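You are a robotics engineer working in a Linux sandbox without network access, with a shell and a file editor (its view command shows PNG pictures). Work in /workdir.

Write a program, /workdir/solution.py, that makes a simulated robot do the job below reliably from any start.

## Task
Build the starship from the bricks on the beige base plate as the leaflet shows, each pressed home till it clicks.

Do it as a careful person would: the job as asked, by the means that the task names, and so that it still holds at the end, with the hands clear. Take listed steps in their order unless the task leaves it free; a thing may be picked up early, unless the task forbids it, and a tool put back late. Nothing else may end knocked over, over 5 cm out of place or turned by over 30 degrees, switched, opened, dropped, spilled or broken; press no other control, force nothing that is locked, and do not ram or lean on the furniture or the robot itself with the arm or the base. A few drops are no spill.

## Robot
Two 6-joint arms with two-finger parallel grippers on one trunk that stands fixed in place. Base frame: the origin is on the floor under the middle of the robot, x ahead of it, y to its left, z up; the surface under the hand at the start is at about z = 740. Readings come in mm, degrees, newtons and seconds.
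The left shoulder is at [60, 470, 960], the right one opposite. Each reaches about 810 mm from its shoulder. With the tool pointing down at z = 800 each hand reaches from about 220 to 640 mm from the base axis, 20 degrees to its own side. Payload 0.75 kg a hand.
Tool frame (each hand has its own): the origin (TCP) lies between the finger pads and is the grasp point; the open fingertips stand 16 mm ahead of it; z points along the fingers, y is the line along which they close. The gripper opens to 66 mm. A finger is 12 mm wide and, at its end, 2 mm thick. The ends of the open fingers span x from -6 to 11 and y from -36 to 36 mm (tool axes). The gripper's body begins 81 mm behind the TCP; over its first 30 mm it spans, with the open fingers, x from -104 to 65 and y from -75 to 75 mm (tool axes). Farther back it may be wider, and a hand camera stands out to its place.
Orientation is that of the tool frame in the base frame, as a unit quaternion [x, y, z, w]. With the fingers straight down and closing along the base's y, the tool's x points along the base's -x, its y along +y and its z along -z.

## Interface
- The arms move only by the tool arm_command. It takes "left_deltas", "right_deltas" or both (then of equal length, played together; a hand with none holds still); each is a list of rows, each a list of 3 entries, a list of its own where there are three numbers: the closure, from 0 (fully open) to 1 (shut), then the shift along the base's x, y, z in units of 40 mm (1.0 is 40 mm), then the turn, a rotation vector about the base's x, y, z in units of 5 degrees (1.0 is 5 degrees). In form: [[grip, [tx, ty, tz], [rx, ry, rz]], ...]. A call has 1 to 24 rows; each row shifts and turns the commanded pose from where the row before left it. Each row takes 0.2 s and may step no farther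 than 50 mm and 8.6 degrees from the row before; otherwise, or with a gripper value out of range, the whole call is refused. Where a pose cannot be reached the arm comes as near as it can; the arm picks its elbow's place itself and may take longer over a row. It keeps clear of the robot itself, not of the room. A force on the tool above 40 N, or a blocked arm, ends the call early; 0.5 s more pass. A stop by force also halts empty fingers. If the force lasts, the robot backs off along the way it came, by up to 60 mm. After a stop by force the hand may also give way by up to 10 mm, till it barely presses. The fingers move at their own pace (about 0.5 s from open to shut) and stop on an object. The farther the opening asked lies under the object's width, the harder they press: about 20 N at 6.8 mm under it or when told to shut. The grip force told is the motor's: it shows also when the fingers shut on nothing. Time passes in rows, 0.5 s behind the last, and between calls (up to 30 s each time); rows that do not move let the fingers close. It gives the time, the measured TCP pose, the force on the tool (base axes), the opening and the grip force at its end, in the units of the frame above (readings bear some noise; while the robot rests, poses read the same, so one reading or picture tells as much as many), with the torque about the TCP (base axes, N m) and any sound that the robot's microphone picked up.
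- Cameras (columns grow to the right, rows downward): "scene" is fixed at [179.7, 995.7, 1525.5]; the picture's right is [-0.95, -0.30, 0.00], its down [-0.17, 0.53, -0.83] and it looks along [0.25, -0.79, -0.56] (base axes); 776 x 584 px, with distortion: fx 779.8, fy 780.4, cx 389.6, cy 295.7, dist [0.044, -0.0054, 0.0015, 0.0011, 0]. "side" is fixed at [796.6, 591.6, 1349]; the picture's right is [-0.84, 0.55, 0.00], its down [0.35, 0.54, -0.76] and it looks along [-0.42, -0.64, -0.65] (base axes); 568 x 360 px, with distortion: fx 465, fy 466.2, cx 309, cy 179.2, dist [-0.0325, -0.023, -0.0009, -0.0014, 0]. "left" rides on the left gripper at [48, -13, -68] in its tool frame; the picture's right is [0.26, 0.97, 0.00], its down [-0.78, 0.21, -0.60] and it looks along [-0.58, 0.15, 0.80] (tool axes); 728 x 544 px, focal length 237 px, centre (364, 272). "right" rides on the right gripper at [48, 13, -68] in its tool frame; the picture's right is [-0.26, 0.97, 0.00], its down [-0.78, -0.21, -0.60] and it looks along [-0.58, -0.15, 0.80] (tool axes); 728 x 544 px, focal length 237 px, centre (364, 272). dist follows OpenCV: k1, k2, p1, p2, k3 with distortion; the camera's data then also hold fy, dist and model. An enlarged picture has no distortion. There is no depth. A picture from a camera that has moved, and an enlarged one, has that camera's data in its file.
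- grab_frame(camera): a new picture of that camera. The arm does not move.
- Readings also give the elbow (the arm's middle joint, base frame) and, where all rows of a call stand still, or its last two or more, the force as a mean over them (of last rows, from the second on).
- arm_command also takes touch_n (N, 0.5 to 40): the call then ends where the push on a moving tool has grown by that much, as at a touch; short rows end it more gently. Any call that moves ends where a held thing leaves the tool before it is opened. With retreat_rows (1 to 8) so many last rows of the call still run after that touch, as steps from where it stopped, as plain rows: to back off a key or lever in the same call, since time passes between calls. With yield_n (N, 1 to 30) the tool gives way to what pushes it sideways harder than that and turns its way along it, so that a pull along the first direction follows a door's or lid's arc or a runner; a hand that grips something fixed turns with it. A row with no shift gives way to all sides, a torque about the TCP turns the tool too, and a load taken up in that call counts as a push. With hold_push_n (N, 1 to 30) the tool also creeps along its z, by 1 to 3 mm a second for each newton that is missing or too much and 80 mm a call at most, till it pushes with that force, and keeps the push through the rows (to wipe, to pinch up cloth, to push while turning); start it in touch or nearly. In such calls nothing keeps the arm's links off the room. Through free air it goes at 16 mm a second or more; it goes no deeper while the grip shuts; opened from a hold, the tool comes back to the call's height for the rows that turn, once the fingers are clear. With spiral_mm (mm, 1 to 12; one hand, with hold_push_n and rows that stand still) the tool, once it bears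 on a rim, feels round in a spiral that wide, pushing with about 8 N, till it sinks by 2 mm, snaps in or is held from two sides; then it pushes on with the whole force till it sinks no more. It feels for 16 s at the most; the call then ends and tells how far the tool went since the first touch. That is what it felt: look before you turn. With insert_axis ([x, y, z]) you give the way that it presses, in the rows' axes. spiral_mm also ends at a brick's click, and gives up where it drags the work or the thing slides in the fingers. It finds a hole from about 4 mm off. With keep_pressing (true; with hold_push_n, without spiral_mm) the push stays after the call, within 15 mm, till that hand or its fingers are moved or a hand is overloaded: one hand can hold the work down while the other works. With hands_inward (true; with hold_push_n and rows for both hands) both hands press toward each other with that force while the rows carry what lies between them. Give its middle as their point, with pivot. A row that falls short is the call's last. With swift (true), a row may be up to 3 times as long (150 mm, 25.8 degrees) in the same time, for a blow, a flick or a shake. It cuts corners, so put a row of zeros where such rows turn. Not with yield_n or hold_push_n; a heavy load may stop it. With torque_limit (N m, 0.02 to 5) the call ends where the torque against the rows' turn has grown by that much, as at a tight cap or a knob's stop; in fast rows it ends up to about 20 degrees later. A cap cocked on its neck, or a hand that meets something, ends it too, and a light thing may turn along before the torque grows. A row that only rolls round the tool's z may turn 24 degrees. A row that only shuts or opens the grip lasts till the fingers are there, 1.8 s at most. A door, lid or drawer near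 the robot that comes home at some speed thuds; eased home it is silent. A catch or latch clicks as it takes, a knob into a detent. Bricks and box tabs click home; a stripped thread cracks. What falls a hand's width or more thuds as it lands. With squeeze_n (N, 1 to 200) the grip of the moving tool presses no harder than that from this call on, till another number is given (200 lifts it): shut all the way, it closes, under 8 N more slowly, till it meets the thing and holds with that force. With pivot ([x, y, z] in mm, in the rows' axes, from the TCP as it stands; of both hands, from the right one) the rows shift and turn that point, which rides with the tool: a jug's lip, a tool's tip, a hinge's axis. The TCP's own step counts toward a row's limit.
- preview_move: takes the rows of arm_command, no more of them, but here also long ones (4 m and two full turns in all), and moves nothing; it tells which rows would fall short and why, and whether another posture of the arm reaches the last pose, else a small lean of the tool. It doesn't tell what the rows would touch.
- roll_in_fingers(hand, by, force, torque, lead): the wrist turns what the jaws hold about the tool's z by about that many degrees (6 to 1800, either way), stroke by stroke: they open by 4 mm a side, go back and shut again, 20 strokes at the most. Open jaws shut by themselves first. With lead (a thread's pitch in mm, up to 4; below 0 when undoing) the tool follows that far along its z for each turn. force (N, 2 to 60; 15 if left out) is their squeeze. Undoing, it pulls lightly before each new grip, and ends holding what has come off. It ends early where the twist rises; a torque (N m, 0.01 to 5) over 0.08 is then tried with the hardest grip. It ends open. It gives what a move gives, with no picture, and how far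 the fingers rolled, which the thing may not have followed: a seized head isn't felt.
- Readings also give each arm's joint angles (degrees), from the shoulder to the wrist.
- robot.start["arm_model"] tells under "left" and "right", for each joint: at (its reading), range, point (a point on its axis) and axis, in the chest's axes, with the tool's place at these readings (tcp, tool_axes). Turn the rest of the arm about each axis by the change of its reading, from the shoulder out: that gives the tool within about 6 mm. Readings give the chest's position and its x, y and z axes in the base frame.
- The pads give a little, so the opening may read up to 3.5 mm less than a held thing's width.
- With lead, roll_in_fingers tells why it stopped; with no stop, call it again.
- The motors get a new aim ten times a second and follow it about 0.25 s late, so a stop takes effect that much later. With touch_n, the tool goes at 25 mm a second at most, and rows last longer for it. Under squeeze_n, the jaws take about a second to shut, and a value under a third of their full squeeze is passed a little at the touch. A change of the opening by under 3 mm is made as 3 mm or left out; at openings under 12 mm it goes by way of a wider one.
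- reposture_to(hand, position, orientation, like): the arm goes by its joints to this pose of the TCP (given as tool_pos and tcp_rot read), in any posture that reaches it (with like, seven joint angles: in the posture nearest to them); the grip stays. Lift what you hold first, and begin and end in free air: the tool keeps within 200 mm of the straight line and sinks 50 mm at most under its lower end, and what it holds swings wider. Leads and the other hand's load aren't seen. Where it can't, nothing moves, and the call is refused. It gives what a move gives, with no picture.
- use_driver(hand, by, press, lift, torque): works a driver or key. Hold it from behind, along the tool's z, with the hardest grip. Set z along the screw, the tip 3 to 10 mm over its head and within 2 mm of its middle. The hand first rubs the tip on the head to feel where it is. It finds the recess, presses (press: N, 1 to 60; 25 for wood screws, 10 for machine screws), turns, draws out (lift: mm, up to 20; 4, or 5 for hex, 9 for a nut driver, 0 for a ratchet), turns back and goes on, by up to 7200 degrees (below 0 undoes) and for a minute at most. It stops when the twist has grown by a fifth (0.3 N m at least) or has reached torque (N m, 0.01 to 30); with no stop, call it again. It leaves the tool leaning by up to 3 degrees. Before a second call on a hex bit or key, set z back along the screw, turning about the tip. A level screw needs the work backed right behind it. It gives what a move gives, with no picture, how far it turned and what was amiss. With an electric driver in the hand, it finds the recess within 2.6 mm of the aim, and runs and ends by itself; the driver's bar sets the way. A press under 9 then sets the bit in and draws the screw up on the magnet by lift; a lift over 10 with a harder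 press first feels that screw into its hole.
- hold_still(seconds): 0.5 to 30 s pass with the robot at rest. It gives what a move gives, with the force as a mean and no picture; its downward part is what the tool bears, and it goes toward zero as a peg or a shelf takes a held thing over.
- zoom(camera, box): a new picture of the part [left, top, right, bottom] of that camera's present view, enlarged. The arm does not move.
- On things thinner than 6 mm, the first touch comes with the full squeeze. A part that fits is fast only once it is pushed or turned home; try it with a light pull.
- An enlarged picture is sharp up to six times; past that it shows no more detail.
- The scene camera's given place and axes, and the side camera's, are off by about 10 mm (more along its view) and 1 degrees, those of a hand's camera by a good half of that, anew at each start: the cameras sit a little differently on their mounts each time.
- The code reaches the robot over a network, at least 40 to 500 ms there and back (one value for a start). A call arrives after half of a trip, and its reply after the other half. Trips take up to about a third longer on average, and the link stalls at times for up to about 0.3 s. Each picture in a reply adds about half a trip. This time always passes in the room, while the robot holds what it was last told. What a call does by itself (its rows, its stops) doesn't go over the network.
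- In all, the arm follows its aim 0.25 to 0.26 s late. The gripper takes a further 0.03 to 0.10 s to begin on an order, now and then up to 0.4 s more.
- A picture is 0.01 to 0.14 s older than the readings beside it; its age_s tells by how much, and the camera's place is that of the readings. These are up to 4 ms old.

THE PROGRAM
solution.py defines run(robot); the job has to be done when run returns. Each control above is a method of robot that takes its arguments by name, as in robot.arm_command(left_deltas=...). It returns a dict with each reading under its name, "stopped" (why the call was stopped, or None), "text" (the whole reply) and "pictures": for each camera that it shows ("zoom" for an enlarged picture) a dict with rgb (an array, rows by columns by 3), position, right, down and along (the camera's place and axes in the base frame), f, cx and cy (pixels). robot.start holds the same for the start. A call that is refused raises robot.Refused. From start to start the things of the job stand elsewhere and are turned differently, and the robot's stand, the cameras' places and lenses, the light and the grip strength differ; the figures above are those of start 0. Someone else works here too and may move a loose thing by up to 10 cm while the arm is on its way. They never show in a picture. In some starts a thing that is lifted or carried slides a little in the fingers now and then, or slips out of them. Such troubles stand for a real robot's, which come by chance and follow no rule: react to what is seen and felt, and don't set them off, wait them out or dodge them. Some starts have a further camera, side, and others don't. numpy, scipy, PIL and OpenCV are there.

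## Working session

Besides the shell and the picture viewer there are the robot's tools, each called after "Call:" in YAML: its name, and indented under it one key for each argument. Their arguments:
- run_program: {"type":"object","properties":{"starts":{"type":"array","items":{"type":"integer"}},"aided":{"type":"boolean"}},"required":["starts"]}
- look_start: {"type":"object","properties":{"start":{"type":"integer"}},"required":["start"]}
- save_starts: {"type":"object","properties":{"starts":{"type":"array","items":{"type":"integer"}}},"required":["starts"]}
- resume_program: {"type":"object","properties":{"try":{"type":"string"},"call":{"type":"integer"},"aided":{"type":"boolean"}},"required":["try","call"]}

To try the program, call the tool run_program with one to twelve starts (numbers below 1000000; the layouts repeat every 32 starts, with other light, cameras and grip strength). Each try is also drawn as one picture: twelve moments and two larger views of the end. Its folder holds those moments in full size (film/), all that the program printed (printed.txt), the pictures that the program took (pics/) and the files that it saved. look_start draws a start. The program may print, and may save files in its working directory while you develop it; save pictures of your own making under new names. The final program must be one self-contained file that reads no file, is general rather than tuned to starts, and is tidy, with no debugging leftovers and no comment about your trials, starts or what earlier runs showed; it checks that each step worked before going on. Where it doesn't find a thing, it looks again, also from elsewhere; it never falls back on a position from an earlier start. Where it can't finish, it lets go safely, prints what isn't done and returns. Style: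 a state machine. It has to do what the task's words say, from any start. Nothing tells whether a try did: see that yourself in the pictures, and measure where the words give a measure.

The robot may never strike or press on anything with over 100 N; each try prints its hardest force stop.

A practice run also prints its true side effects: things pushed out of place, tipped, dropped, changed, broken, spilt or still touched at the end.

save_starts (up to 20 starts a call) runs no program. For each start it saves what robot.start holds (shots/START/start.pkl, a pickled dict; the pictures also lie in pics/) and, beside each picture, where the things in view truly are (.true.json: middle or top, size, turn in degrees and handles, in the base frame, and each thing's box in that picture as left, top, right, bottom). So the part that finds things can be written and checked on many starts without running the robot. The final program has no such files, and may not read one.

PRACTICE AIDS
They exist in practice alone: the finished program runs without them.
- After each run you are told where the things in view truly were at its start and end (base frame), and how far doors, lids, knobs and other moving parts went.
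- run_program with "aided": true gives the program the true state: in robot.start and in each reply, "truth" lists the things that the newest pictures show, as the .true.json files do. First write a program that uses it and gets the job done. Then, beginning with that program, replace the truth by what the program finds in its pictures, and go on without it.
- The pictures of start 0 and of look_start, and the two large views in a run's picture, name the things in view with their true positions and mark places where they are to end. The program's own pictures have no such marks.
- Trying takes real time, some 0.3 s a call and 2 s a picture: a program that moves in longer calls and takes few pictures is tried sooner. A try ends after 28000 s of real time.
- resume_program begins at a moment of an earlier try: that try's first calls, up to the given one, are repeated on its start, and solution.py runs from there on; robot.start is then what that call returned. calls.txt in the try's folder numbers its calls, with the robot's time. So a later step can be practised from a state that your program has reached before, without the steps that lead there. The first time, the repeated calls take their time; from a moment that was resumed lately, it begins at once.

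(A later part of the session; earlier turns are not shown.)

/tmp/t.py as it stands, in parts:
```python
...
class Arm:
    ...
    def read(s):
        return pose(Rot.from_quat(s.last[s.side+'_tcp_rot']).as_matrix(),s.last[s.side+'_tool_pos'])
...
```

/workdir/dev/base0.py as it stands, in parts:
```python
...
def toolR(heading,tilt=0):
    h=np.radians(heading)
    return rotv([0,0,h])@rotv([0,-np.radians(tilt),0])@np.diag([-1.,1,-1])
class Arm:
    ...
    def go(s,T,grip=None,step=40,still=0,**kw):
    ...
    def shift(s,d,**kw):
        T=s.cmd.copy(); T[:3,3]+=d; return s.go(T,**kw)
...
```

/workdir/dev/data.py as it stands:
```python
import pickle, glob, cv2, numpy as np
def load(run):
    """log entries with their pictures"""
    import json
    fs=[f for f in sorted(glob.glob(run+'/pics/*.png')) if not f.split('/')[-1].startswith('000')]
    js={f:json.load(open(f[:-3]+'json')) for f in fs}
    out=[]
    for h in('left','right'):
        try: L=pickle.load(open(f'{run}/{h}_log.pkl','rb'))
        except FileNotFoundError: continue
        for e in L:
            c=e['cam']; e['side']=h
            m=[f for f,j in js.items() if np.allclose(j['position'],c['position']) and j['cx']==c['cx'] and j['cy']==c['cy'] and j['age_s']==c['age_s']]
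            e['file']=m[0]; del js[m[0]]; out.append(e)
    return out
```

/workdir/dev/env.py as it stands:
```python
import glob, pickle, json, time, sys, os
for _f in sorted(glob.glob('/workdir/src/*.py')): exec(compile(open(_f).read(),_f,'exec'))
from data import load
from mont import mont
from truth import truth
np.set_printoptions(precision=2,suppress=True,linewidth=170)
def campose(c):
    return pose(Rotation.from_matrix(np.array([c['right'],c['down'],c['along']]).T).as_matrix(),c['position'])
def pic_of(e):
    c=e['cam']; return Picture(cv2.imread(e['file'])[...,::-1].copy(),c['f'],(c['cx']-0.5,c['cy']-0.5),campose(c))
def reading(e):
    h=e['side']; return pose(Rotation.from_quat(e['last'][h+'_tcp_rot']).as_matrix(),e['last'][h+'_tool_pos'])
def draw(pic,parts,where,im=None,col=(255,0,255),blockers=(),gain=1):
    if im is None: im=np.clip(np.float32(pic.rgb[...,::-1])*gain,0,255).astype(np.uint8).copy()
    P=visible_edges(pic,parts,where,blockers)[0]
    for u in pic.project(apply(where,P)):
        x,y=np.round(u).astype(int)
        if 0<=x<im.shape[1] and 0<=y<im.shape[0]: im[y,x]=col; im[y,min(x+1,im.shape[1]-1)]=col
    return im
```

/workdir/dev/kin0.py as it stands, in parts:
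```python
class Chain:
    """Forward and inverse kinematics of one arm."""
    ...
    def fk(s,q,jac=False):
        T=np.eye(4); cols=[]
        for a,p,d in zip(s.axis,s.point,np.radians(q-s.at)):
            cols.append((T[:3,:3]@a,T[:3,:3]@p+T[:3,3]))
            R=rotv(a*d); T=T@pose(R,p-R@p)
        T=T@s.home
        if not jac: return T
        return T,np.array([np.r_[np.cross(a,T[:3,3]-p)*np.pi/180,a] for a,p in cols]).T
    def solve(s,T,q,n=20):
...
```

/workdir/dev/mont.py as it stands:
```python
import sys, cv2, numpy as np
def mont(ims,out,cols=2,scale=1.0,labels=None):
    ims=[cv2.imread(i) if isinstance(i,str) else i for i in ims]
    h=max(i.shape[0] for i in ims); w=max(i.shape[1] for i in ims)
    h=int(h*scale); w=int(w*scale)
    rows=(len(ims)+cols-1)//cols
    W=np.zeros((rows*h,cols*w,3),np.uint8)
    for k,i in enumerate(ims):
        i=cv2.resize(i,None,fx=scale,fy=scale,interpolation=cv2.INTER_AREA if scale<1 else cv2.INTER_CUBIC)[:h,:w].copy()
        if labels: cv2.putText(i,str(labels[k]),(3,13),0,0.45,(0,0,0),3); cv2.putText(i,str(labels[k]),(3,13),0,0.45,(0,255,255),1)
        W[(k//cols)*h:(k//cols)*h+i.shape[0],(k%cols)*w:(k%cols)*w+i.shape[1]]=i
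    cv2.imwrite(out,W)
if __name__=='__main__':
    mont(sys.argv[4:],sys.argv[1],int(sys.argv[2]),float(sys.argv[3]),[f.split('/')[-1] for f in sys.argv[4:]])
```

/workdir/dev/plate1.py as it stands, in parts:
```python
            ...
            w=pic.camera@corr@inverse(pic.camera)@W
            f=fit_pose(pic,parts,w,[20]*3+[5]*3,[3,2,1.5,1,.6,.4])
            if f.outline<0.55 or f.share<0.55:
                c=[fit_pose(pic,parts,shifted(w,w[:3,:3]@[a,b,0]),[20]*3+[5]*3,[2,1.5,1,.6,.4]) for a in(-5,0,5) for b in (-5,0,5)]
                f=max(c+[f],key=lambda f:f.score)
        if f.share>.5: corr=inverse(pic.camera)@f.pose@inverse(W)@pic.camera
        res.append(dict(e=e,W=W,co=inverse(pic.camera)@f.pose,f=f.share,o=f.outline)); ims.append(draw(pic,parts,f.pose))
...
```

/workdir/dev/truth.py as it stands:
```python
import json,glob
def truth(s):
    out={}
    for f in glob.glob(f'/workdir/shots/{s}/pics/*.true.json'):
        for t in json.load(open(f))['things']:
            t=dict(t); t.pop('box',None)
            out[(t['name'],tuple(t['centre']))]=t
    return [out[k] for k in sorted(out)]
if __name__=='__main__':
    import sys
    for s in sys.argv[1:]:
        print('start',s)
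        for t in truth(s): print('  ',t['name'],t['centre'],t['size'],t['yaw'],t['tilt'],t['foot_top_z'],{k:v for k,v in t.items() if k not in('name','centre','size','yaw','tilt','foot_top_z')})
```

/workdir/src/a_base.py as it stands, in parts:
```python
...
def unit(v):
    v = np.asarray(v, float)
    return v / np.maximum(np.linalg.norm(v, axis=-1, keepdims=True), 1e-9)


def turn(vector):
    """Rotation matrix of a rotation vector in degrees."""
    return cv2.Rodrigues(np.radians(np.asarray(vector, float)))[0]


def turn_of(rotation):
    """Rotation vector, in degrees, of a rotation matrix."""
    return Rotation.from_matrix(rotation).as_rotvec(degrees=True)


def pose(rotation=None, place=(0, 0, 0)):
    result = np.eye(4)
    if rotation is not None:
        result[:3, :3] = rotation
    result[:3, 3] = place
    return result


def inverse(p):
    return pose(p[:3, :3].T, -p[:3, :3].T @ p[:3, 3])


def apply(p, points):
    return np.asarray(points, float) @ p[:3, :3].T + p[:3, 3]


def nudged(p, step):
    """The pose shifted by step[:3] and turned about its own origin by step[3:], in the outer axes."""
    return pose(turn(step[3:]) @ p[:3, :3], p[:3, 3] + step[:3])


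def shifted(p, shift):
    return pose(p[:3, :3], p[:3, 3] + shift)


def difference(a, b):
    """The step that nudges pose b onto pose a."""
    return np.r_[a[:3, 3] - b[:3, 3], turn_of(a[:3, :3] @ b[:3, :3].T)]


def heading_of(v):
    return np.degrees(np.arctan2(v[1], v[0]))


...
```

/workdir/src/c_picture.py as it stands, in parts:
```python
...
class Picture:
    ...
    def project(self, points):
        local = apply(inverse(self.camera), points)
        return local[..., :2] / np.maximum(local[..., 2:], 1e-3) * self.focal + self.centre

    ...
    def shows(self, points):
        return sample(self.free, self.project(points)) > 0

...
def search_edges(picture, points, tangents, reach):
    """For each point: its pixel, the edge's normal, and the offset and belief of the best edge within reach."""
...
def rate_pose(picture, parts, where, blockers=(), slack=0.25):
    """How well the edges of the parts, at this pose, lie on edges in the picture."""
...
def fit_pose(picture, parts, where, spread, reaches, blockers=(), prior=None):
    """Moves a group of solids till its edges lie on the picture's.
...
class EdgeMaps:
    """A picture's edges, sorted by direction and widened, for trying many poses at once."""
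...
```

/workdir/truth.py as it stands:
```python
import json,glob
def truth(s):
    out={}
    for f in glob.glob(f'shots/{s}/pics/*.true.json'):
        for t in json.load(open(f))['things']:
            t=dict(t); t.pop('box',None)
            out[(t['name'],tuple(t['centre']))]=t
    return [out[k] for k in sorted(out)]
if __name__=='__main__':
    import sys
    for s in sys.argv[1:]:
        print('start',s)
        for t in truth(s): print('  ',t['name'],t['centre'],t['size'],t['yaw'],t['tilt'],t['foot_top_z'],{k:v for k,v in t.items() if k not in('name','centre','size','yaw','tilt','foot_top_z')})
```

View /tmp/a.png

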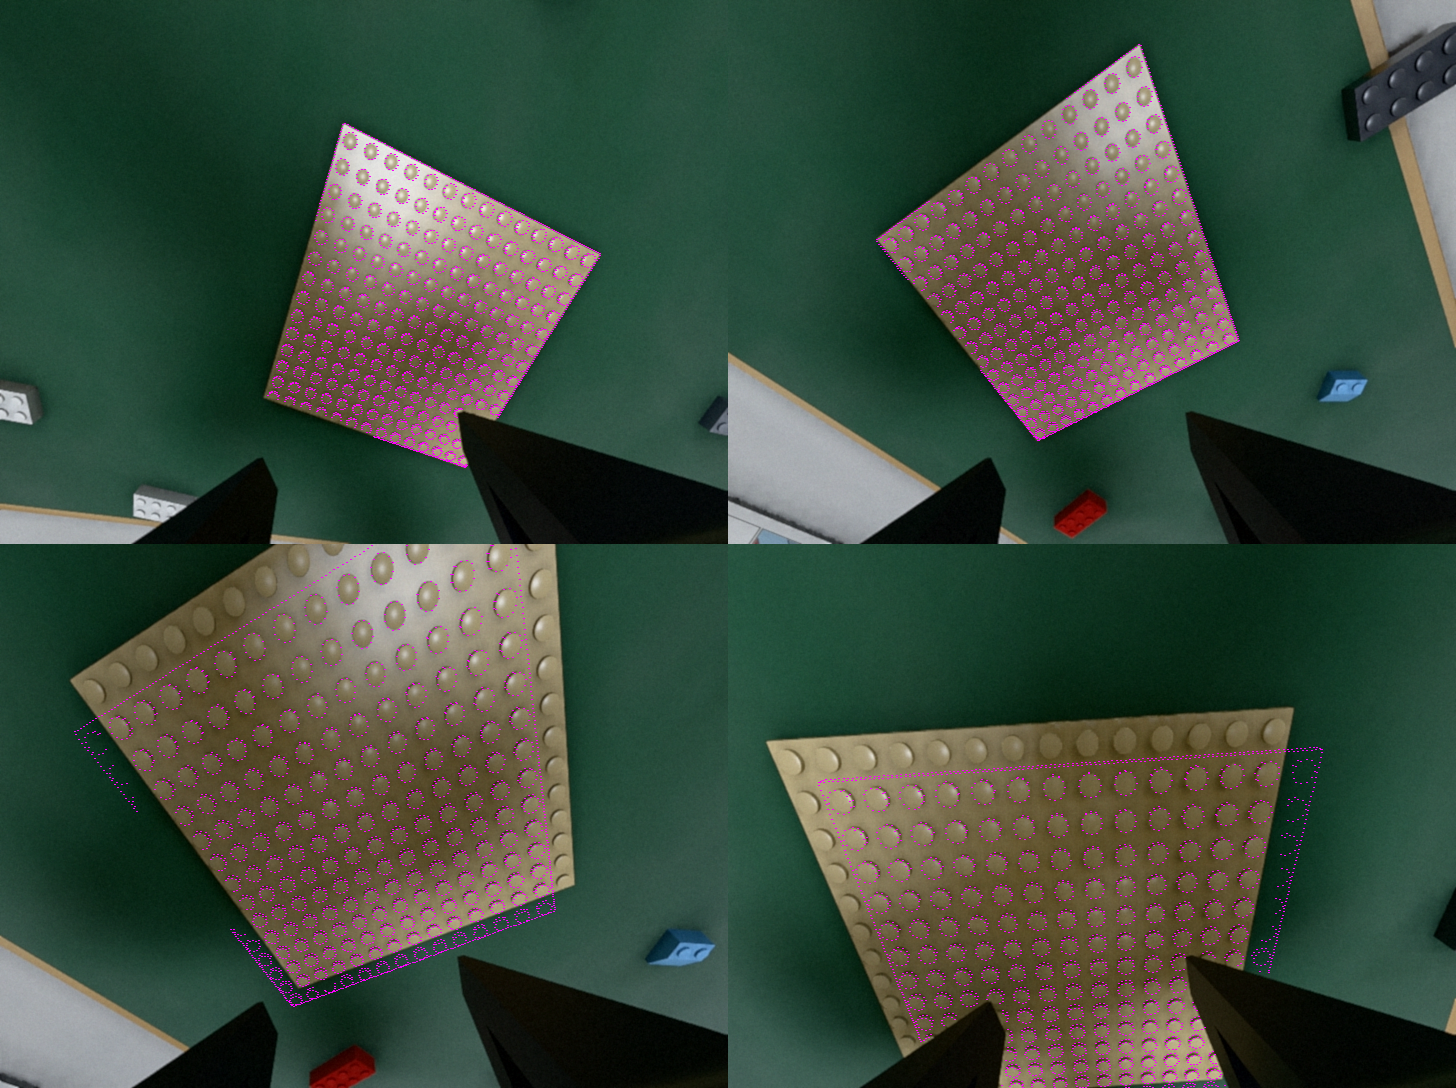

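```bash
cd /workdir/dev; python3 - <<'E'
s=open('plate1.py').read()
s=s.replace("""            f=fit_pose(pic,parts,w,[20]*3+[5]*3,[3,2,1.5,1,.6,.4])
            if f.outline<0.55 or f.share<0.55:
                c=[fit_pose(pic,parts,shifted(w,w[:3,:3]@[a,b,0]),[20]*3+[5]*3,[2,1.5,1,.6,.4]) for a in(-5,0,5) for b in (-5,0,5)]
                f=max(c+[f],key=lambda f:f.score)
""","""            c=[fit_pose(pic,parts,shifted(w,w[:3,:3]@[a,b,0]),[20]*3+[5]*3,[3,2,2,1.5,1,.6,.4]) for a,b in((0,0),(4,0),(0,4),(4,4))]
            f=max(c,key=lambda f:f.score)
        for it in range(3):
            f=max((rate_pose(pic,parts,shifted(f.pose,f.pose[:3,:3]@[a,b,0])) for a in(-8,0,8) for b in (-8,0,8)),key=lambda f:f.score)
        f=fit_pose(pic,parts,f.pose,[20]*3+[5]*3,[1,.6,.4,.4])
""")
open('plate1.py','w').write(s)
E
python3 plate1.py
cat > err1.py <<'E'
from env import *
rotv=lambda v:turn(np.degrees(v)); logr=lambda R:np.radians(turn_of(R)); Rot=Rotation
exec(open('kin0.py').read())
out=pickle.load(open('/tmp/plate1.pkl','rb'))
for s in (13,0,21):
    R=out[s]; print(s,R[0]['e']['side'])
    for r in R:
        e=r['e']; cam=campose(e['cam']); true=r['W']@inverse(r['co']); M=reading(e)
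        tt=true@inverse(cam)@M
        d=difference(tt,M); rad=turn(-Z*heading_of(M[:3,3]-[60,470 if e['side']=='left' else -470,0]))
        print(np.r_[rad@d[:3],rad@d[3:]],'tool',np.r_[M[:3,:3].T@d[:3],M[:3,:3].T@d[3:]],np.array(e['last'][e['side']+'_joint angles'])[[0,1,3,4,5,6]].round(),'%.2f %.2f'%(r['f'],r['o']))
E
python3 err1.py
```

```text
0 [0.71 0.72 0.66 0.79 0.78 0.81 0.79 0.67 0.83 0.83 0.83 0.85 0.83 0.82] 0.43280044150941194 0.84
1 [0.71 0.7  0.7  0.71 0.68 0.62 0.75 0.74 0.76 0.84 0.76 0.8  0.8  0.79] 0.519990857168884 0.82
2 [0.75 0.77 0.85 0.81 0.86 0.84 0.82 0.85 0.82 0.85 0.8  0.87 0.84 0.86] 0.7717811987062353 0.83
9 [0.72 0.68 0.73 0.73 0.71 0.72 0.66 0.76 0.58 0.75 0.78 0.42 0.56 0.75] 0.440169006082061 0.86
11 [0.66 0.67 0.67 0.64 0.62 0.66 0.68 0.72 0.66 0.73 0.71 0.69 0.76 0.73] 0.4695878852579232 0.74
13 [0.69 0.68 0.65 0.68 0.68 0.69 0.68 0.68 0.69 0.7  0.73 0.71 0.74 0.72] 0.5881823820356158 0.43
15 [0.68 0.75 0.71 0.69 0.75 0.82 0.78 0.79 0.82 0.79 0.79 0.79 0.58 0.78] 0.5452899551126639 0.91
17 [0.73 0.75 0.77 0.77 0.73 0.78 0.75 0.78 0.79 0.81 0.82 0.77 0.78 0.75] 0.8062125815950807 0.84
18 [0.67 0.66 0.64 0.61 0.71 0.8  0.78 0.83 0.81 0.83 0.83 0.83 0.84 0.72] 0.504592898431571 0.56
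21 [0.68 0.64 0.66 0.69 0.7  0.73 0.76 0.71 0.73 0.73 0.71 0.76 0.36 0.69] 0.2390224134108405 0.70
26 [0.72 0.7  0.71 0.72 0.79 0.72 0.79 0.71 0.78 0.75 0.78 0.79 0.77 0.74] 0.7480066941501121 0.80
31 [0.77 0.76 0.81 0.85 0.8  0.83 0.8  0.83 0.84 0.84 0.82 0.79 0.8  0.59] 0.3475324413748294 0.48
13 right
[-11.63   4.47   0.11   2.23  -0.84   2.73] tool [12.46 -0.03  0.12 -2.33  0.02 -2.77] [43. 50. 46.  0. 85. 21.] 0.69 0.98
[-9.81  7.13  0.8   0.85  0.21  2.8 ] tool [11.52  3.26 -2.04 -1.02  0.5  -2.7 ] [48. 48. 49. -2. 76. 21.] 0.68 0.92
[-6.75  9.57  0.87  1.66  0.3   2.71] tool [11.34  2.36 -1.95 -1.26  1.31 -2.63] [51. 45. 57. -4. 75. 46.] 0.65 0.79
[-9.07  9.83 -0.29  1.21 -0.69  2.84] tool [13.29  1.44 -0.34 -1.49  0.24 -2.77] [44. 44. 57. -2. 77. 42.] 0.68 0.87
[-12.34  -0.95   0.37   0.76  -0.64   2.6 ] tool [12.04  2.55 -1.36 -0.77 -0.76 -2.56] [ 44.  49.  48.   3.  79. -18.] 0.68 0.94
[-9.04  6.61  1.57  1.6   0.    2.64] tool [10.97  1.86 -2.02 -1.53  0.72 -2.58] [42. 52. 51. -1. 75. 27.] 0.69 0.99
[-11.02   1.87   2.3    1.03   0.01   2.69] tool [10.87  2.75 -2.09 -0.98 -0.04 -2.71] [46. 49. 60.  1. 72. -5.] 0.68 0.94
[-9.24  6.59  1.86  1.23  0.27  2.72] tool [10.9   2.88 -2.28 -1.16  0.73 -2.66] [48. 52. 51. -0. 75. 21.] 0.68 0.91
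[-10.44  -1.34   1.    -0.1   -0.21   2.53] tool [ 9.8   2.79 -2.83 -0.31 -0.09 -2.52] [ 43.  52.  51.   6.  67. -26.] 0.69 0.98
[-8.42  7.48  1.74  1.43  0.26  2.72] tool [10.84  2.17 -2.78 -1.36  1.   -2.58] [47. 54. 52. -2. 69. 32.] 0.70 0.85
[-9.42  5.71  1.18  1.14  0.29  2.55] tool [10.61  1.99 -2.47 -1.26  0.72 -2.4 ] [42. 49. 62. -2. 62. 22.] 0.73 0.98
[-10.26  -1.73   1.95   0.61  -0.09   2.7 ] tool [10.01  2.78 -2.05 -0.56 -0.26 -2.7 ] [ 45.  50.  61.   2.  68. -26.] 0.71 0.73
[-9.13 -4.19  1.97  0.17 -0.28  2.67] tool [ 9.55  2.97 -2.18 -0.02 -0.26 -2.68] [ 45.  56.  50.   2.  74. -43.] 0.74 0.90
[-9.77  4.49  1.58  0.98  0.18  2.37] tool [10.35  2.76 -1.84 -1.    0.37 -2.34] [45. 47. 70.  0. 61. 10.] 0.72 0.59
0 left
[-4.74 -6.14 -2.28 -1.27 -2.83  2.9 ] tool [-1.36 -7.56  2.52 -1.24 -2.94 -2.81] [ 38.  40.  63.   1.  78. -48.] 0.71 0.95
[ 5.98 -8.27 -3.75  0.3  -3.19  2.62] tool [ 3.09 -9.8   3.54  2.37 -2.09 -2.67] [43. 36. 73. -1. 72. 54.] 0.72 0.90
[  1.64 -10.61  -3.29  -0.43  -2.55   2.73] tool [ -1.63 -10.54   3.51   0.28  -2.59  -2.71] [46. 34. 74.  1. 69. -1.] 0.66 0.43
[ 6.6  -9.6  -1.75  0.39 -2.47  2.78] tool [  1.38 -11.59   1.59   1.29  -2.08  -2.83] [41. 46. 63. -1. 70. 42.] 0.79 0.99
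[ 6.81 -8.73 -1.76  0.4  -2.5   2.68] tool [  1.78 -10.93   1.72   1.54  -1.99  -2.7 ] [41. 46. 62. -0. 71. 48.] 0.78 0.98
[  2.66 -10.94  -1.53  -0.33  -2.48   2.83] tool [ -1.31 -11.15   1.76   0.32  -2.46  -2.85] [45. 45. 64. -0. 66.  6.] 0.81 0.99
[-4.09 -5.79 -1.78 -1.06 -2.31  2.83] tool [-2.58 -6.53  2.01 -1.41 -2.23 -2.74] [ 40.  40.  73.   2.  68. -58.] 0.79 0.99
[  3.6  -10.57  -3.17  -0.34  -1.13   2.93] tool [ -3.44 -10.55   3.41   0.3   -1.18  -2.91] [43. 45. 65.  1. 69.  0.] 0.67 0.67
[-4.13 -7.66 -1.79 -0.67 -2.61  2.87] tool [-2.71 -8.2   2.08 -1.4  -2.4  -2.79] [ 44.  47.  69.   1.  66. -47.] 0.83 0.99
[ 7.51 -8.41 -1.86  0.05 -2.3   2.75] tool [  1.04 -11.28   1.55   1.44  -1.57  -2.89] [43. 42. 77. -4. 59. 50.] 0.83 0.99
[  3.87 -10.08  -1.18  -0.17  -2.59   2.82] tool [ -0.64 -10.77   1.23   0.73  -2.42  -2.88] [45. 42. 77. -1. 57. 18.] 0.83 0.76
[-1.6  -9.22 -1.53 -0.5  -2.61  2.98] tool [-2.29 -9.01  1.86 -0.79 -2.65 -2.88] [ 43.  42.  78.   3.  58. -27.] 0.85 0.95
[-0.12 -9.99 -1.94 -0.34 -2.61  2.91] tool [-1.9  -9.76  2.16 -0.27 -2.68 -2.85] [ 44.  44.  72.   1.  63. -13.] 0.83 0.93
[-4.78 -6.22 -1.94 -0.86 -2.52  2.97] tool [-2.86 -7.22  2.23 -1.83 -2.1  -2.86] [ 42.  49.  64.   3.  67. -62.] 0.82 0.99
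21 left
[ 1.44 -9.16 -5.52 -2.9  -1.91  2.02] tool [-7.11 -5.6   5.88  0.8  -3.43 -1.94] [ 39.  23.  93.   3.  64. -45.] 0.68 0.90
[ 3.85 -1.71 -6.88 -3.69 -1.17  2.26] tool [-2.73 -3.07  6.95  3.79  0.32 -2.36] [34. 19. 99. -1. 61. 23.] 0.64 0.63
[ 5.56  0.1  -6.76 -4.46 -0.38  1.97] tool [-5.13 -1.83  6.86  4.29  1.14 -2.05] [35. 30. 82. -1. 67. 20.] 0.66 0.95
[ 4.36 -7.86 -6.41 -2.57 -1.16  2.03] tool [-6.49 -5.95  6.67  2.   -1.96 -2.06] [ 40.  27.  86.   1.  66. -20.] 0.69 0.83
[ 4.22 -2.37 -4.91 -3.35 -1.43  2.56] tool [-3.77 -2.82  5.04  3.41 -1.04 -2.66] [ 38.  25. 101.   0.  52.   7.] 0.70 0.96
[ 4.93 -0.19 -4.28 -3.05 -1.19  2.86] tool [-4.31 -0.59  4.86  2.76 -0.94 -3.23] [ 32.  27. 103.  -0.  43.   5.] 0.73 0.99
[ 2.9  -6.8  -4.24 -3.17 -1.23  2.91] tool [-6.91 -2.09  4.52  1.05 -3.3  -2.84] [ 38.  29. 102.   3.  50. -53.] 0.76 0.98
[ 3.98  0.29 -4.86 -3.11 -1.24  2.84] tool [-3.37 -1.39  5.13  3.12  0.17 -3.08] [ 34.  27. 103.  -2.  47.  27.] 0.71 0.99
[ 4.49 -4.38 -3.09 -3.22 -1.25  2.85] tool [-5.82 -0.89  3.77  1.55 -2.93 -3.01] [ 34.  29. 100.   6.  47. -42.] 0.73 0.98
[ 3.88 -4.5  -4.72 -3.3  -1.21  2.79] tool [-5.37 -2.4   4.81  2.46 -2.52 -2.78] [ 36.  30.  99.   1.  50. -26.] 0.73 0.95
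[ 3.41  1.5  -5.17 -3.3  -1.16  2.56] tool [-3.31 -1.21  5.31  3.11  1.38 -2.69] [37. 36. 89. -2. 54. 44.] 0.71 0.98
[ 5.32 -1.46 -3.58 -2.92 -1.17  3.05] tool [-5.03 -0.75  4.17  2.39 -1.55 -3.33] [ 36.  29. 104.   2.  40.  -9.] 0.76 0.98
[ 0.09  0.5  -5.5   1.36 -3.12  3.03] tool [ 0.25  0.13  5.52  1.49 -2.79 -3.29] [ 41.  27. 107. -10.  43.  68.] 0.36 0.24
[ 2.77  1.6  -5.58 -3.17 -1.29  2.82] tool [-2.95 -0.8   5.66  3.1   1.28 -2.89] [32. 32. 96. -2. 51. 45.] 0.69 0.97
```

```bash
cd /workdir/dev; cat > err2.py <<'E'
from env import *
rotv=lambda v:turn(np.degrees(v)); logr=lambda R:np.radians(turn_of(R)); Rot=Rotation
exec(open('kin0.py').read())
out=pickle.load(open('/tmp/plate1.pkl','rb'))
for s in out:
    R=[r for r in out[s] if r['o']>0.78]
    if s==31: R=[r for r in R if np.allclose(r['W'],R[-1]['W'])]
    h=R[0]['e']['side']; c=Chain(pickle.load(open(f'../shots/{s}/start.pkl','rb')),h)
    Q=[c.solve(reading(r['e']),np.array(r['e']['last'][h+'_joint angles'])[c.USED])[0] for r in R]
    QC=[c.solve(r['e']['cmd'],q)[0] for r,q in zip(R,Q)]
    def res(x,full=False):
        o=[]
        for r,q in zip(R,Q):
            M=reading(r['e']); mount=inverse(M)@campose(r['e']['cam'])
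            tool=c.fk(q+x[:6]); cam=tool@nudged(mount,x[6:12])
            true=nudged(r['W'],[x[12],x[13],x[14],0,0,x[15]])@inverse(r['co'])
            d=difference(true@inverse(mount),cam@inverse(mount))
            rad=turn(-Z*heading_of(M[:3,3]-c.shoulder))
            o.append(np.r_[rad@d[:3],rad@d[3:]])
        o=np.array(o)
        if full: return o
        return np.r_[(o/[.5,.5,.5,.2,.2,.2]).ravel(),x/np.r_[[3]*6,[6]*3,[1]*3,.4,.4,.4,.4]]
    f=least_squares(res,np.zeros(16),loss='soft_l1'); o=res(f.x,True)
    print(s,h,len(R),'dq',f.x[:6],'mount',f.x[6:12],'rms',o.std(0))
    if s in(13,26):
        for a,q,qc in zip(o,Q,QC): print('    ',a,q.round(),qc-q)
E
python3 err2.py
```

```text
0 left 11 dq [ 0.19 -1.54  1.41  0.39 -1.78  2.81] mount [ 2.56 -7.71 10.15 -0.2  -0.86 -0.18] rms [0.44 0.39 0.39 0.16 0.31 0.07]
1 left 11 dq [-0.23  0.13 -0.86  0.51  1.56 -1.93] mount [ 6.79 -1.65 -4.44  0.88  0.34  0.21] rms [0.6  0.62 0.69 0.17 0.17 0.07]
2 left 13 dq [ 0.51 -1.56  1.92 -0.   -2.94  0.07] mount [ 6.09  2.14 -4.24  0.2  -0.2  -0.03] rms [0.96 0.25 0.24 0.09 0.19 0.08]
9 right 9 dq [ 1.25  2.58 -2.4  -4.59  1.89 -2.61] mount [ 0.12 -5.39 -5.31  0.21 -0.51 -0.09] rms [1.1  0.87 1.05 0.47 0.26 0.04]
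11 right 13 dq [ 0.28  0.9  -1.71 -1.58  1.88  2.57] mount [  2.37  -2.86 -10.88   0.99   0.36   0.3 ] rms [0.61 0.61 0.62 0.26 0.32 0.07]
13 right 12 dq [-0.31 -1.52  1.42  1.08 -0.81 -3.31] mount [ 9.58  2.07  4.8  -0.08  1.08 -0.28] rms [0.61 0.81 0.73 0.28 0.35 0.08]
     [-1.1  -2.24 -1.97  0.7  -0.82 -0.09] [43. 50. 46.  0. 85. 21.] [ 0.1  -0.65 -1.65 -0.48  0.67  0.31]
     [-0.01  1.07 -0.08 -0.28  0.03  0.  ] [48. 49. 49. -2. 77. 21.] [-0.01 -1.37 -0.26 -0.95 -0.16  0.5 ]
     [ 0.83  0.26  0.38  0.01  0.21 -0.03] [51. 45. 57. -4. 75. 46.] [ 0.11 -0.93 -1.92 -0.41  1.13  0.45]
     [-0.59  0.41 -1.23 -0.48 -0.68  0.09] [44. 44. 57. -2. 77. 42.] [ 0.17 -0.73 -1.41  0.1   1.14 -0.18]
     [-0.98 -0.77 -0.89  0.27 -0.54 -0.17] [ 44.  49.  48.   3.  79. -18.] [ 0.38 -0.93 -0.89 -0.98  0.15 -0.14]
     [ 0.34 -0.6  -0.12  0.16 -0.04 -0.05] [42. 52. 51. -1. 75. 27.] [ 0.19  0.89 -2.07 -0.4   0.49 -0.25]
     [ 0.78 -0.26  0.42  0.01 -0.07  0.11] [46. 49. 60.  1. 72. -5.] [ 0.12 -1.23 -0.6  -0.65  0.82 -0.08]
     [ 0.26  0.2   0.12 -0.08  0.23  0.03] [48. 52. 51. -0. 75. 21.] [ 0.37  0.71 -1.22 -0.85  0.73  0.67]
     [-0.48  0.23  0.11 -0.12  0.09 -0.02] [ 43.  52.  51.   6.  67. -26.] [ 0.4   0.09 -0.34 -1.08 -1.09  0.45]
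     [-0.34 -0.03  0.42  0.12  0.18  0.05] [47. 53. 53. -2. 69. 32.] [-0.07  1.32 -1.88 -0.77  0.97  0.15]
     [ 0.35 -0.29  0.36  0.12  0.15 -0.02] [42. 49. 62. -2. 63. 22.] [ 0.21  0.95 -1.36 -0.96  0.87  0.84]
     [ 0.11  0.66  0.03 -0.12 -0.03  0.06] [ 45.  56.  51.   2.  73. -43.] [ 0.21  0.08 -0.35 -1.03 -0.88  0.35]
15 right 13 dq [ 0.98 -0.13  0.07 -2.61 -0.56  3.02] mount [ 3.93 -1.64 -0.99  0.55  0.11  0.31] rms [0.36 0.44 0.23 0.17 0.2  0.08]
17 right 14 dq [ 0.35  0.13 -0.4  -0.57  0.04  7.13] mount [-8.43 -1.94  1.87 -0.01 -0.52  0.39] rms [0.47 0.54 0.36 0.22 0.22 0.03]
18 right 11 dq [-0.54 -1.18  1.39  1.79 -1.34 -1.27] mount [12.53  4.9  -9.26 -0.28  0.14 -0.12] rms [0.41 0.36 0.33 0.12 0.14 0.1 ]
21 left 12 dq [-1.15 -0.94  1.58  4.09 -1.77 -0.61] mount [-5.78 -0.48  6.42  0.09 -0.05  0.1 ] rms [0.57 0.88 0.52 0.46 0.31 0.09]
26 left 13 dq [ 1.87 -0.34  0.01 -4.17 -1.    1.1 ] mount [-4.8  -2.26  2.3  -0.19 -0.35 -0.05] rms [0.43 0.69 0.51 0.2  0.33 0.06]
     [-1.07 -1.5  -0.52  0.42 -0.73 -0.1 ] [47. 40. 61. -4. 74. 44.] [-0.05  0.87 -1.7  -0.01  0.67 -0.04]
     [-0.96 -0.79 -0.82  0.21 -0.72 -0.11] [44. 35. 71.  1. 71. -3.] [ 0.07  0.52 -0.93 -0.56  0.1   0.23]
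     [-0.   -1.5  -1.25  0.42 -0.27 -0.01] [ 50.  47.  49.   1.  84. -21.] [ 0.46  0.73 -1.51 -0.83  0.47  0.71]
     [ 0.05 -0.3   0.42 -0.11  0.15 -0.03] [50. 39. 78. -3. 57. 22.] [ 0.12 -0.89 -0.46 -0.74  0.12  0.44]
     [-0.15 -0.34 -0.61  0.08 -0.27  0.09] [ 48.  53.  50.   1.  78. -42.] [ 0.39 -0.11  0.13 -0.95 -0.93  0.28]
     [ 0.28  0.05  0.11  0.02  0.05 -0.03] [51. 43. 71. -5. 63. 46.] [ 0.1  -1.05 -0.8  -0.07  0.37  0.3 ]
     [ 0.31 -0.13 -0.03  0.11  0.02 -0.04] [43. 51. 55. -1. 73. 34.] [ 0.09  0.57 -2.54 -0.02  1.27 -0.02]
     [ 0.03  0.42  0.14 -0.15  0.17  0.07] [49. 47. 65. -0. 64.  9.] [-0.03  1.13 -2.2  -0.36  0.84 -0.07]
     [ 0.1   0.33  0.1  -0.06  0.08  0.  ] [45. 57. 49. -1. 72. 22.] [ 0.39  2.07 -4.28 -0.39  2.04  0.45]
     [ 0.03  0.53  0.02 -0.15  0.23  0.06] [ 47.  52.  57.   2.  67. -15.] [ 0.15  1.02 -2.26 -0.59  0.91  0.16]
     [ 0.37  0.41  0.42 -0.13  0.36  0.07] [ 46.  46.  72.   3.  63. -62.] [ 0.23 -1.42  0.17 -1.04 -1.03  0.51]
     [ 0.19  0.52  0.45 -0.17  0.09  0.  ] [42. 51. 60.  0. 69.  7.] [ 0.14  1.24 -2.58 -0.09  1.24 -0.05]
     [ 0.01  0.39  0.3  -0.01  0.03  0.02] [45. 51. 60. -1. 68. 37.] [ 0.11  1.21 -1.82 -0.01  1.14  0.11]
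31 right 13 dq [-0.07  0.61 -1.08 -0.26  1.08  1.24] mount [-13.45  -6.49   7.65  -0.35  -0.09   0.16] rms [0.35 0.82 0.3  0.34 0.13 0.05]
```

```bash
cd /workdir/dev; python3 - <<'E'
from env import *
ims=[];lab=[]
for s in (2,17):
    L=[e for e in load(f'../runs/006_start{s}') if e['tag']=='finger' and e['side']=='right']
    for e in (L[0],L[2]):
        im=cv2.imread(e['file']); ims.append((255*(im/255.)**0.5).astype(np.uint8)); lab.append(f"{s} {e['last']['right_grip_width']}")
mont(ims,'/tmp/a.png',2,1.2,lab)
E
```

```text
(no output)
```

View /tmp/a.png

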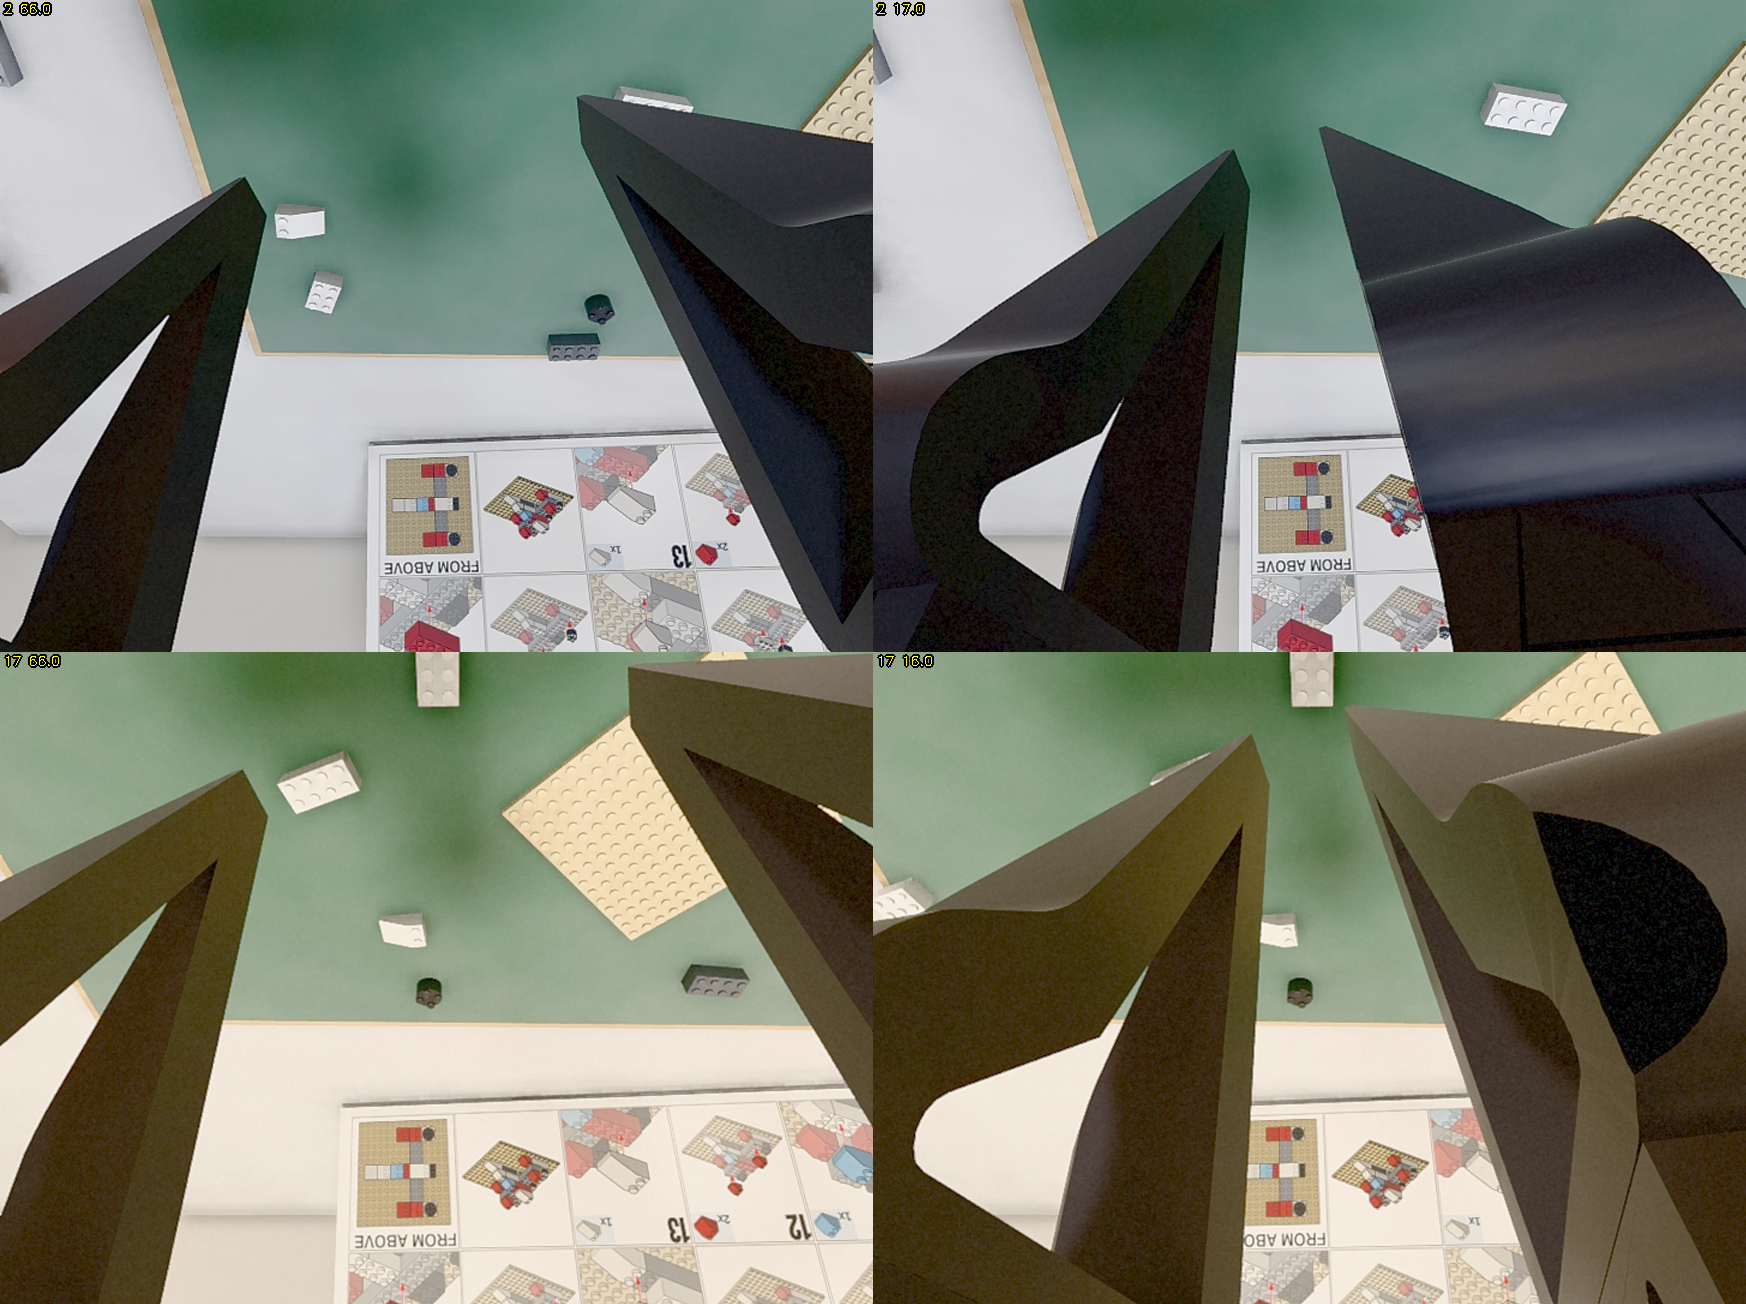

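```bash
cd /workdir/dev; cat > fing1.py <<'E'
from env import *
S=[0,1,2,9,11,13,15,17,18,21,26,31]
Ln=38
def lines(g,w):
    xa,xb,t,fa,fb,fo,fi=g; out=[]
    for sg in(1,-1):
        y=lambda d: sg*(w/2+d)
        A=np.array([xa,y(0),16]);B=np.array([xb,y(0),16]);C=np.array([xb,y(t),16])
        A2=np.array([xa-fa*Ln*1.6,y(fi*Ln*1.6),16-Ln*1.6]);B2=np.array([xb+fb*Ln*.7,y(fi*Ln*.7),16-Ln*.7]);C2=np.array([xb+fb*Ln,y(t+fo*Ln),16-Ln])
        for k,(a,b,n) in enumerate(((A,B,12),(B,C,2),(A,A2,30),(C,C2,24),(B,B2,8))):
            for u in (np.arange(n)+.5)/n: out.append([*(a+u*(b-a)),*unit(b-a),sg,k])
    return np.array(out)
g=np.array([-6,6,1.5,0.2,0.35,0.35,0])
D={}
for s in S:
    L=load(f'../runs/006_start{s}')
    for h in('left','right'):
        E=[e for e in L if e['tag']=='finger' and e['side']==h][:2]
        pics=[]
        for e in E:
            p=pic_of(e); p.camera=inverse(reading(e))@p.camera; p.rgb=255*(p.rgb/255.)**.7; pics.append((p,e['last'][h+'_grip_width']))
        # coarse
        sh=np.array(list(itertools.product(np.arange(-18,19,1.5),repeat=3)))
        tot=0
        for p,w in pics:
            em=EdgeMaps(p,5,0); M=em.windows[...,0,0]; l=lines(g,w); l=l[(l[:,2]>2)&(l[:,7]!=4)]
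            px=p.project(l[:,:3]); al=p.project(l[:,:3]+.1*l[:,3:6])-px
            d=np.round(np.arctan2(al[:,0],-al[:,1])/np.pi*12).astype(int)%12
            u=np.round(p.project(l[None,:,:3]+sh[:,None])).astype(int)
            ok=((u>=0)&(u<p.size)).all(2); u=u.clip(0,p.size-1)
            tot=tot+(M[d[None],u[...,1],u[...,0]]*ok).sum(1)
        D[s,h]=dict(pics=pics,x=np.r_[sh[tot.argmax()],0,0,0])
def pts(g,x,w):
    l=lines(g,w); T=nudged(np.eye(4),x); return apply(T,l[:,:3]),l[:,3:6]@T[:3,:3].T,l
keys=list(D); N=len(keys)
for it,reach in enumerate([14,12,10,8,8,6,6,4,4,3,3,2,2]):
    H=np.zeros((7+6*N,)*2); b=np.zeros(7+6*N); allr=[]
    for i,k in enumerate(keys):
        d=D[k]; rr=[]
        for p,w in d['pics']:
            P,T,l=pts(g,d['x'],w); px,n,off,bel=search_edges(p,P,T,reach); bel=bel*p.shows(P)
            if it<4: bel=bel*(l[:,2]>16-10*(it+2))
            J=np.zeros((len(P),13))
            for j in range(13):
                z=np.r_[g,d['x']]; z[j]+=1e-3
                J[:,j]=((p.project(pts(z[:7],z[7:],w)[0])-px)*n).sum(1)/1e-3
            W=bel**2/(1+(off/(reach*.5))**2); idx=np.r_[0:7,7+6*i:13+6*i]
            H[np.ix_(idx,idx)]+=J.T*W@J; b[idx]+=J.T@(W*off); rr.append(np.abs(off)[bel>.7])
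        pr=1/np.array([6,6,6,.6,.6,.6])**2; ii=np.arange(7+6*i,13+6*i); H[ii,ii]+=pr; b[ii]-=pr*d['x']; d['r']=np.concatenate(rr)
    H[:7,:7]+=np.eye(7)*1e-3
    dx=np.linalg.solve(H,b); g=g+dx[:7]
    for i,k in enumerate(keys): D[k]['x']=D[k]['x']+dx[7+6*i:13+6*i]
print(g.round(3).tolist())
for k in keys: print(k,D[k]['x'],len(D[k]['r']),D[k]['r'].mean().round(2))
ims=[]
for k in keys[4:8]:
    p,w=D[k]['pics'][1]; im=p.rgb[...,::-1].astype(np.uint8).copy()
    for u in p.project(pts(g,D[k]['x'],w)[0]): cv2.circle(im,tuple(np.round(u).astype(int).tolist()),1,(255,0,255),-1)
    ims.append(im)
mont(ims,'/tmp/a.png',2,1)
pickle.dump((g,{k:D[k]['x'] for k in keys}),open('/tmp/fing.pkl','wb'))
E
python3 fing1.py
```

```text
[-2.17, 7.82, 1.613, 0.358, 0.195, 0.45, 0.099]
(0, 'left') [ 0.55  7.01 -1.41  0.3   0.77 -0.04] 284 0.36
(0, 'right') [-0.99 -2.82  5.27 -0.01  0.24  0.2 ] 293 0.19
(1, 'left') [-6.49  3.56  6.38 -1.   -0.28 -0.31] 276 0.5
(1, 'right') [-0.14 -1.61  0.78  0.08 -0.1  -0.09] 293 0.35
(2, 'left') [-2.27 -1.8   9.26 -0.04  0.21  0.38] 292 0.31
(2, 'right') [-4.1  -3.98  5.25  0.14 -0.25  0.02] 302 0.6
(9, 'left') [-4.43 -1.46  0.94  0.7   0.07  0.13] 281 0.15
(9, 'right') [ 0.4   4.88 -2.67 -0.13  0.38 -0.11] 277 0.19
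(11, 'left') [ 0.1  -4.94  7.16  0.28  0.26  0.08] 293 0.29
(11, 'right') [-0.79  5.1  11.03 -0.9  -0.54 -0.15] 287 0.17
(13, 'left') [-3.41  2.65 -8.56  0.4  -1.06 -0.1 ] 279 0.21
(13, 'right') [-9.8  -1.25  0.62 -0.1  -1.28  0.07] 273 0.27
(15, 'left') [ 4.37 -0.21 -4.04 -0.08  0.13  0.05] 286 0.76
(15, 'right') [-1.87  3.9   3.2  -0.42 -0.2  -0.21] 272 0.25
(17, 'left') [-5.73  2.16  8.94 -0.7  -0.7   0.02] 297 0.63
(17, 'right') [10.95  2.69  0.07 -0.05  0.43 -0.45] 295 0.34
(18, 'left') [ 5.57 -1.55 -4.78 -0.06 -0.1   0.43] 292 0.27
(18, 'right') [-10.61  -2.31  11.39   0.09  -0.49  -0.37] 296 0.37
(21, 'left') [ 5.19  1.22 -7.01 -0.2  -0.05 -0.32] 261 0.28
(21, 'right') [ 2.08  1.89 -8.25 -0.26  0.17  0.52] 271 0.23
(26, 'left') [6.41 2.69 4.29 0.07 0.48 0.47] 287 0.45
(26, 'right') [-5.97  0.09  7.22 -0.42 -0.78 -0.29] 294 0.24
(31, 'left') [ 5.19  3.99  1.22 -0.27  0.59  0.21] 288 0.29
(31, 'right') [15.66  6.71 -8.04  0.27  0.13 -0.68] 249 0.46
```

View /tmp/a.png

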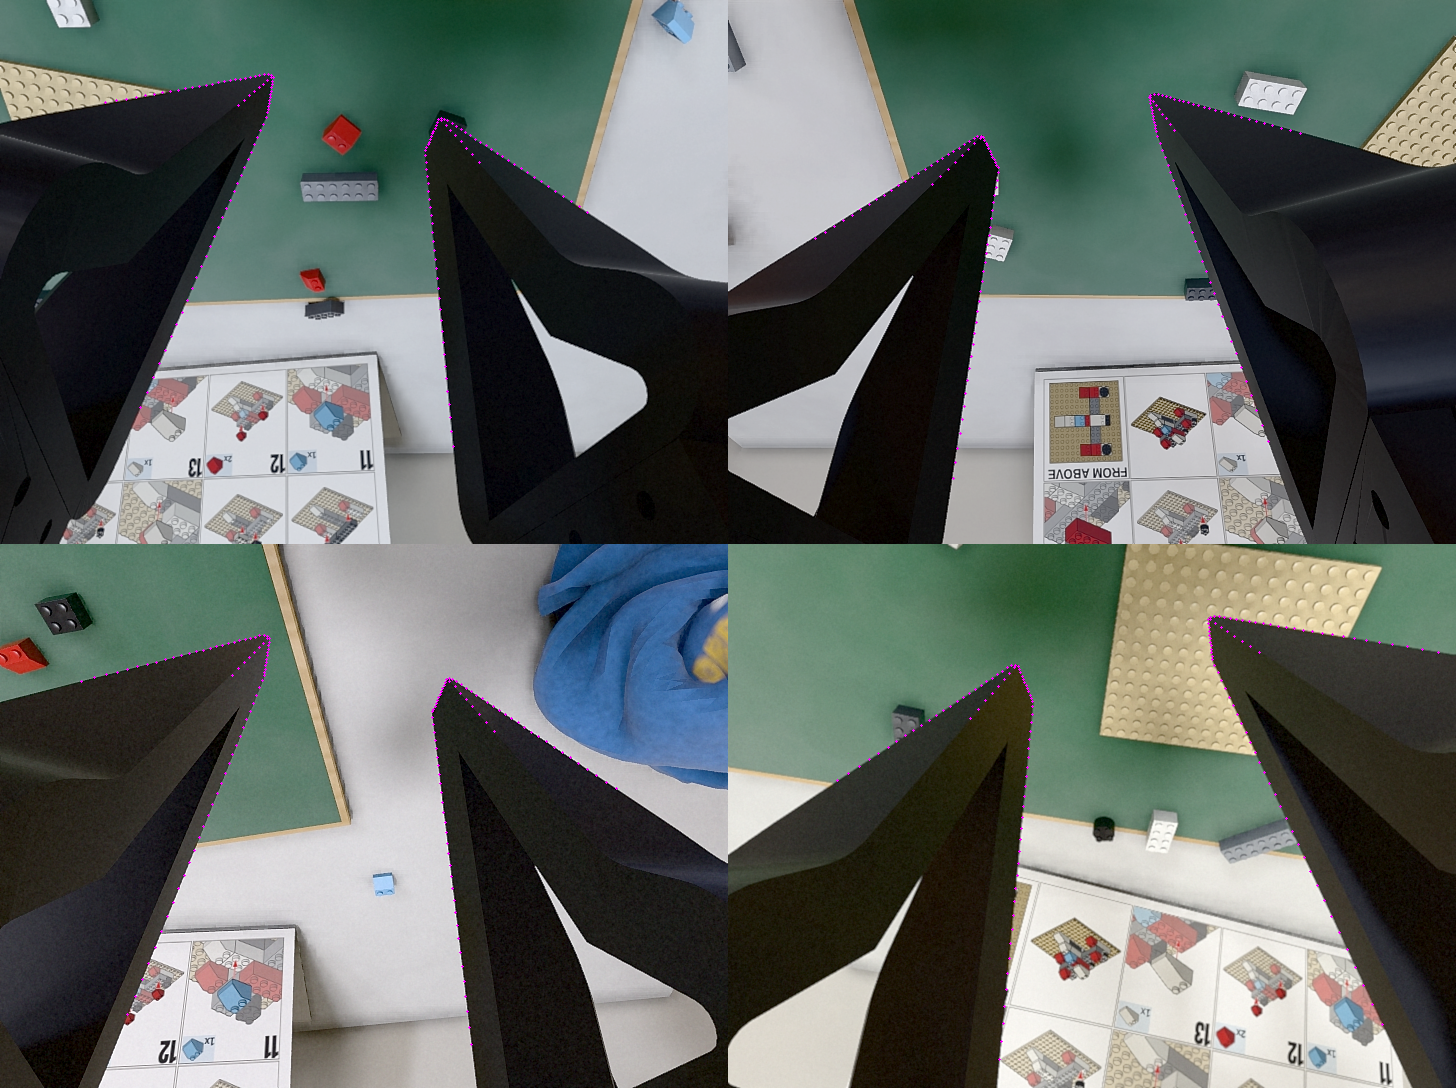

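```bash
cd /workdir; cat > dev/ident.py <<'E'
def run(robot):
    a=Arm(robot,'right'); c=Chain(robot.start,'right'); log=[]
    def rec(tag): log.append((tag,a.cmd.copy(),{k:v for k,v in a.last.items() if k not in('text','pictures','truth')}))
    def repo(T):
        a.last=robot.reposture_to(hand='right',position=list(T[:3,3]),orientation=list(Rot.from_matrix(T[:3,:3]).as_quat())); a.cmd=T.copy()
    rec('start')
    for p,hd,t in (([460,-60,830],45,10),([400,-250,830],10,0)):
        T=pose(toolR(hd,t),p); repo(T); rec('repo')
        q0=c.solve(T,np.array(a.last['right_joint angles'])[c.USED])[0]
        w=np.array([.5,1,1,1,1,1])
        for o in list(np.arange(1,7)*.4)+list(2.4-np.arange(1,13)*.4)+list(-2.4+np.arange(1,9)*.4):
            a.go(c.fk(q0+o*w)); rec('step')
        for o in (2.4,-2.4):
            a.go(c.fk(q0+o*w)); rec('big')
            for i in range(3): a.shift([0,0,0]); rec('wait')
    pickle.dump(log,open('ident.pkl','wb'))
E
cat dev/base0.py dev/kin0.py dev/ident.py > solution.py
```

```text
(no output)
```

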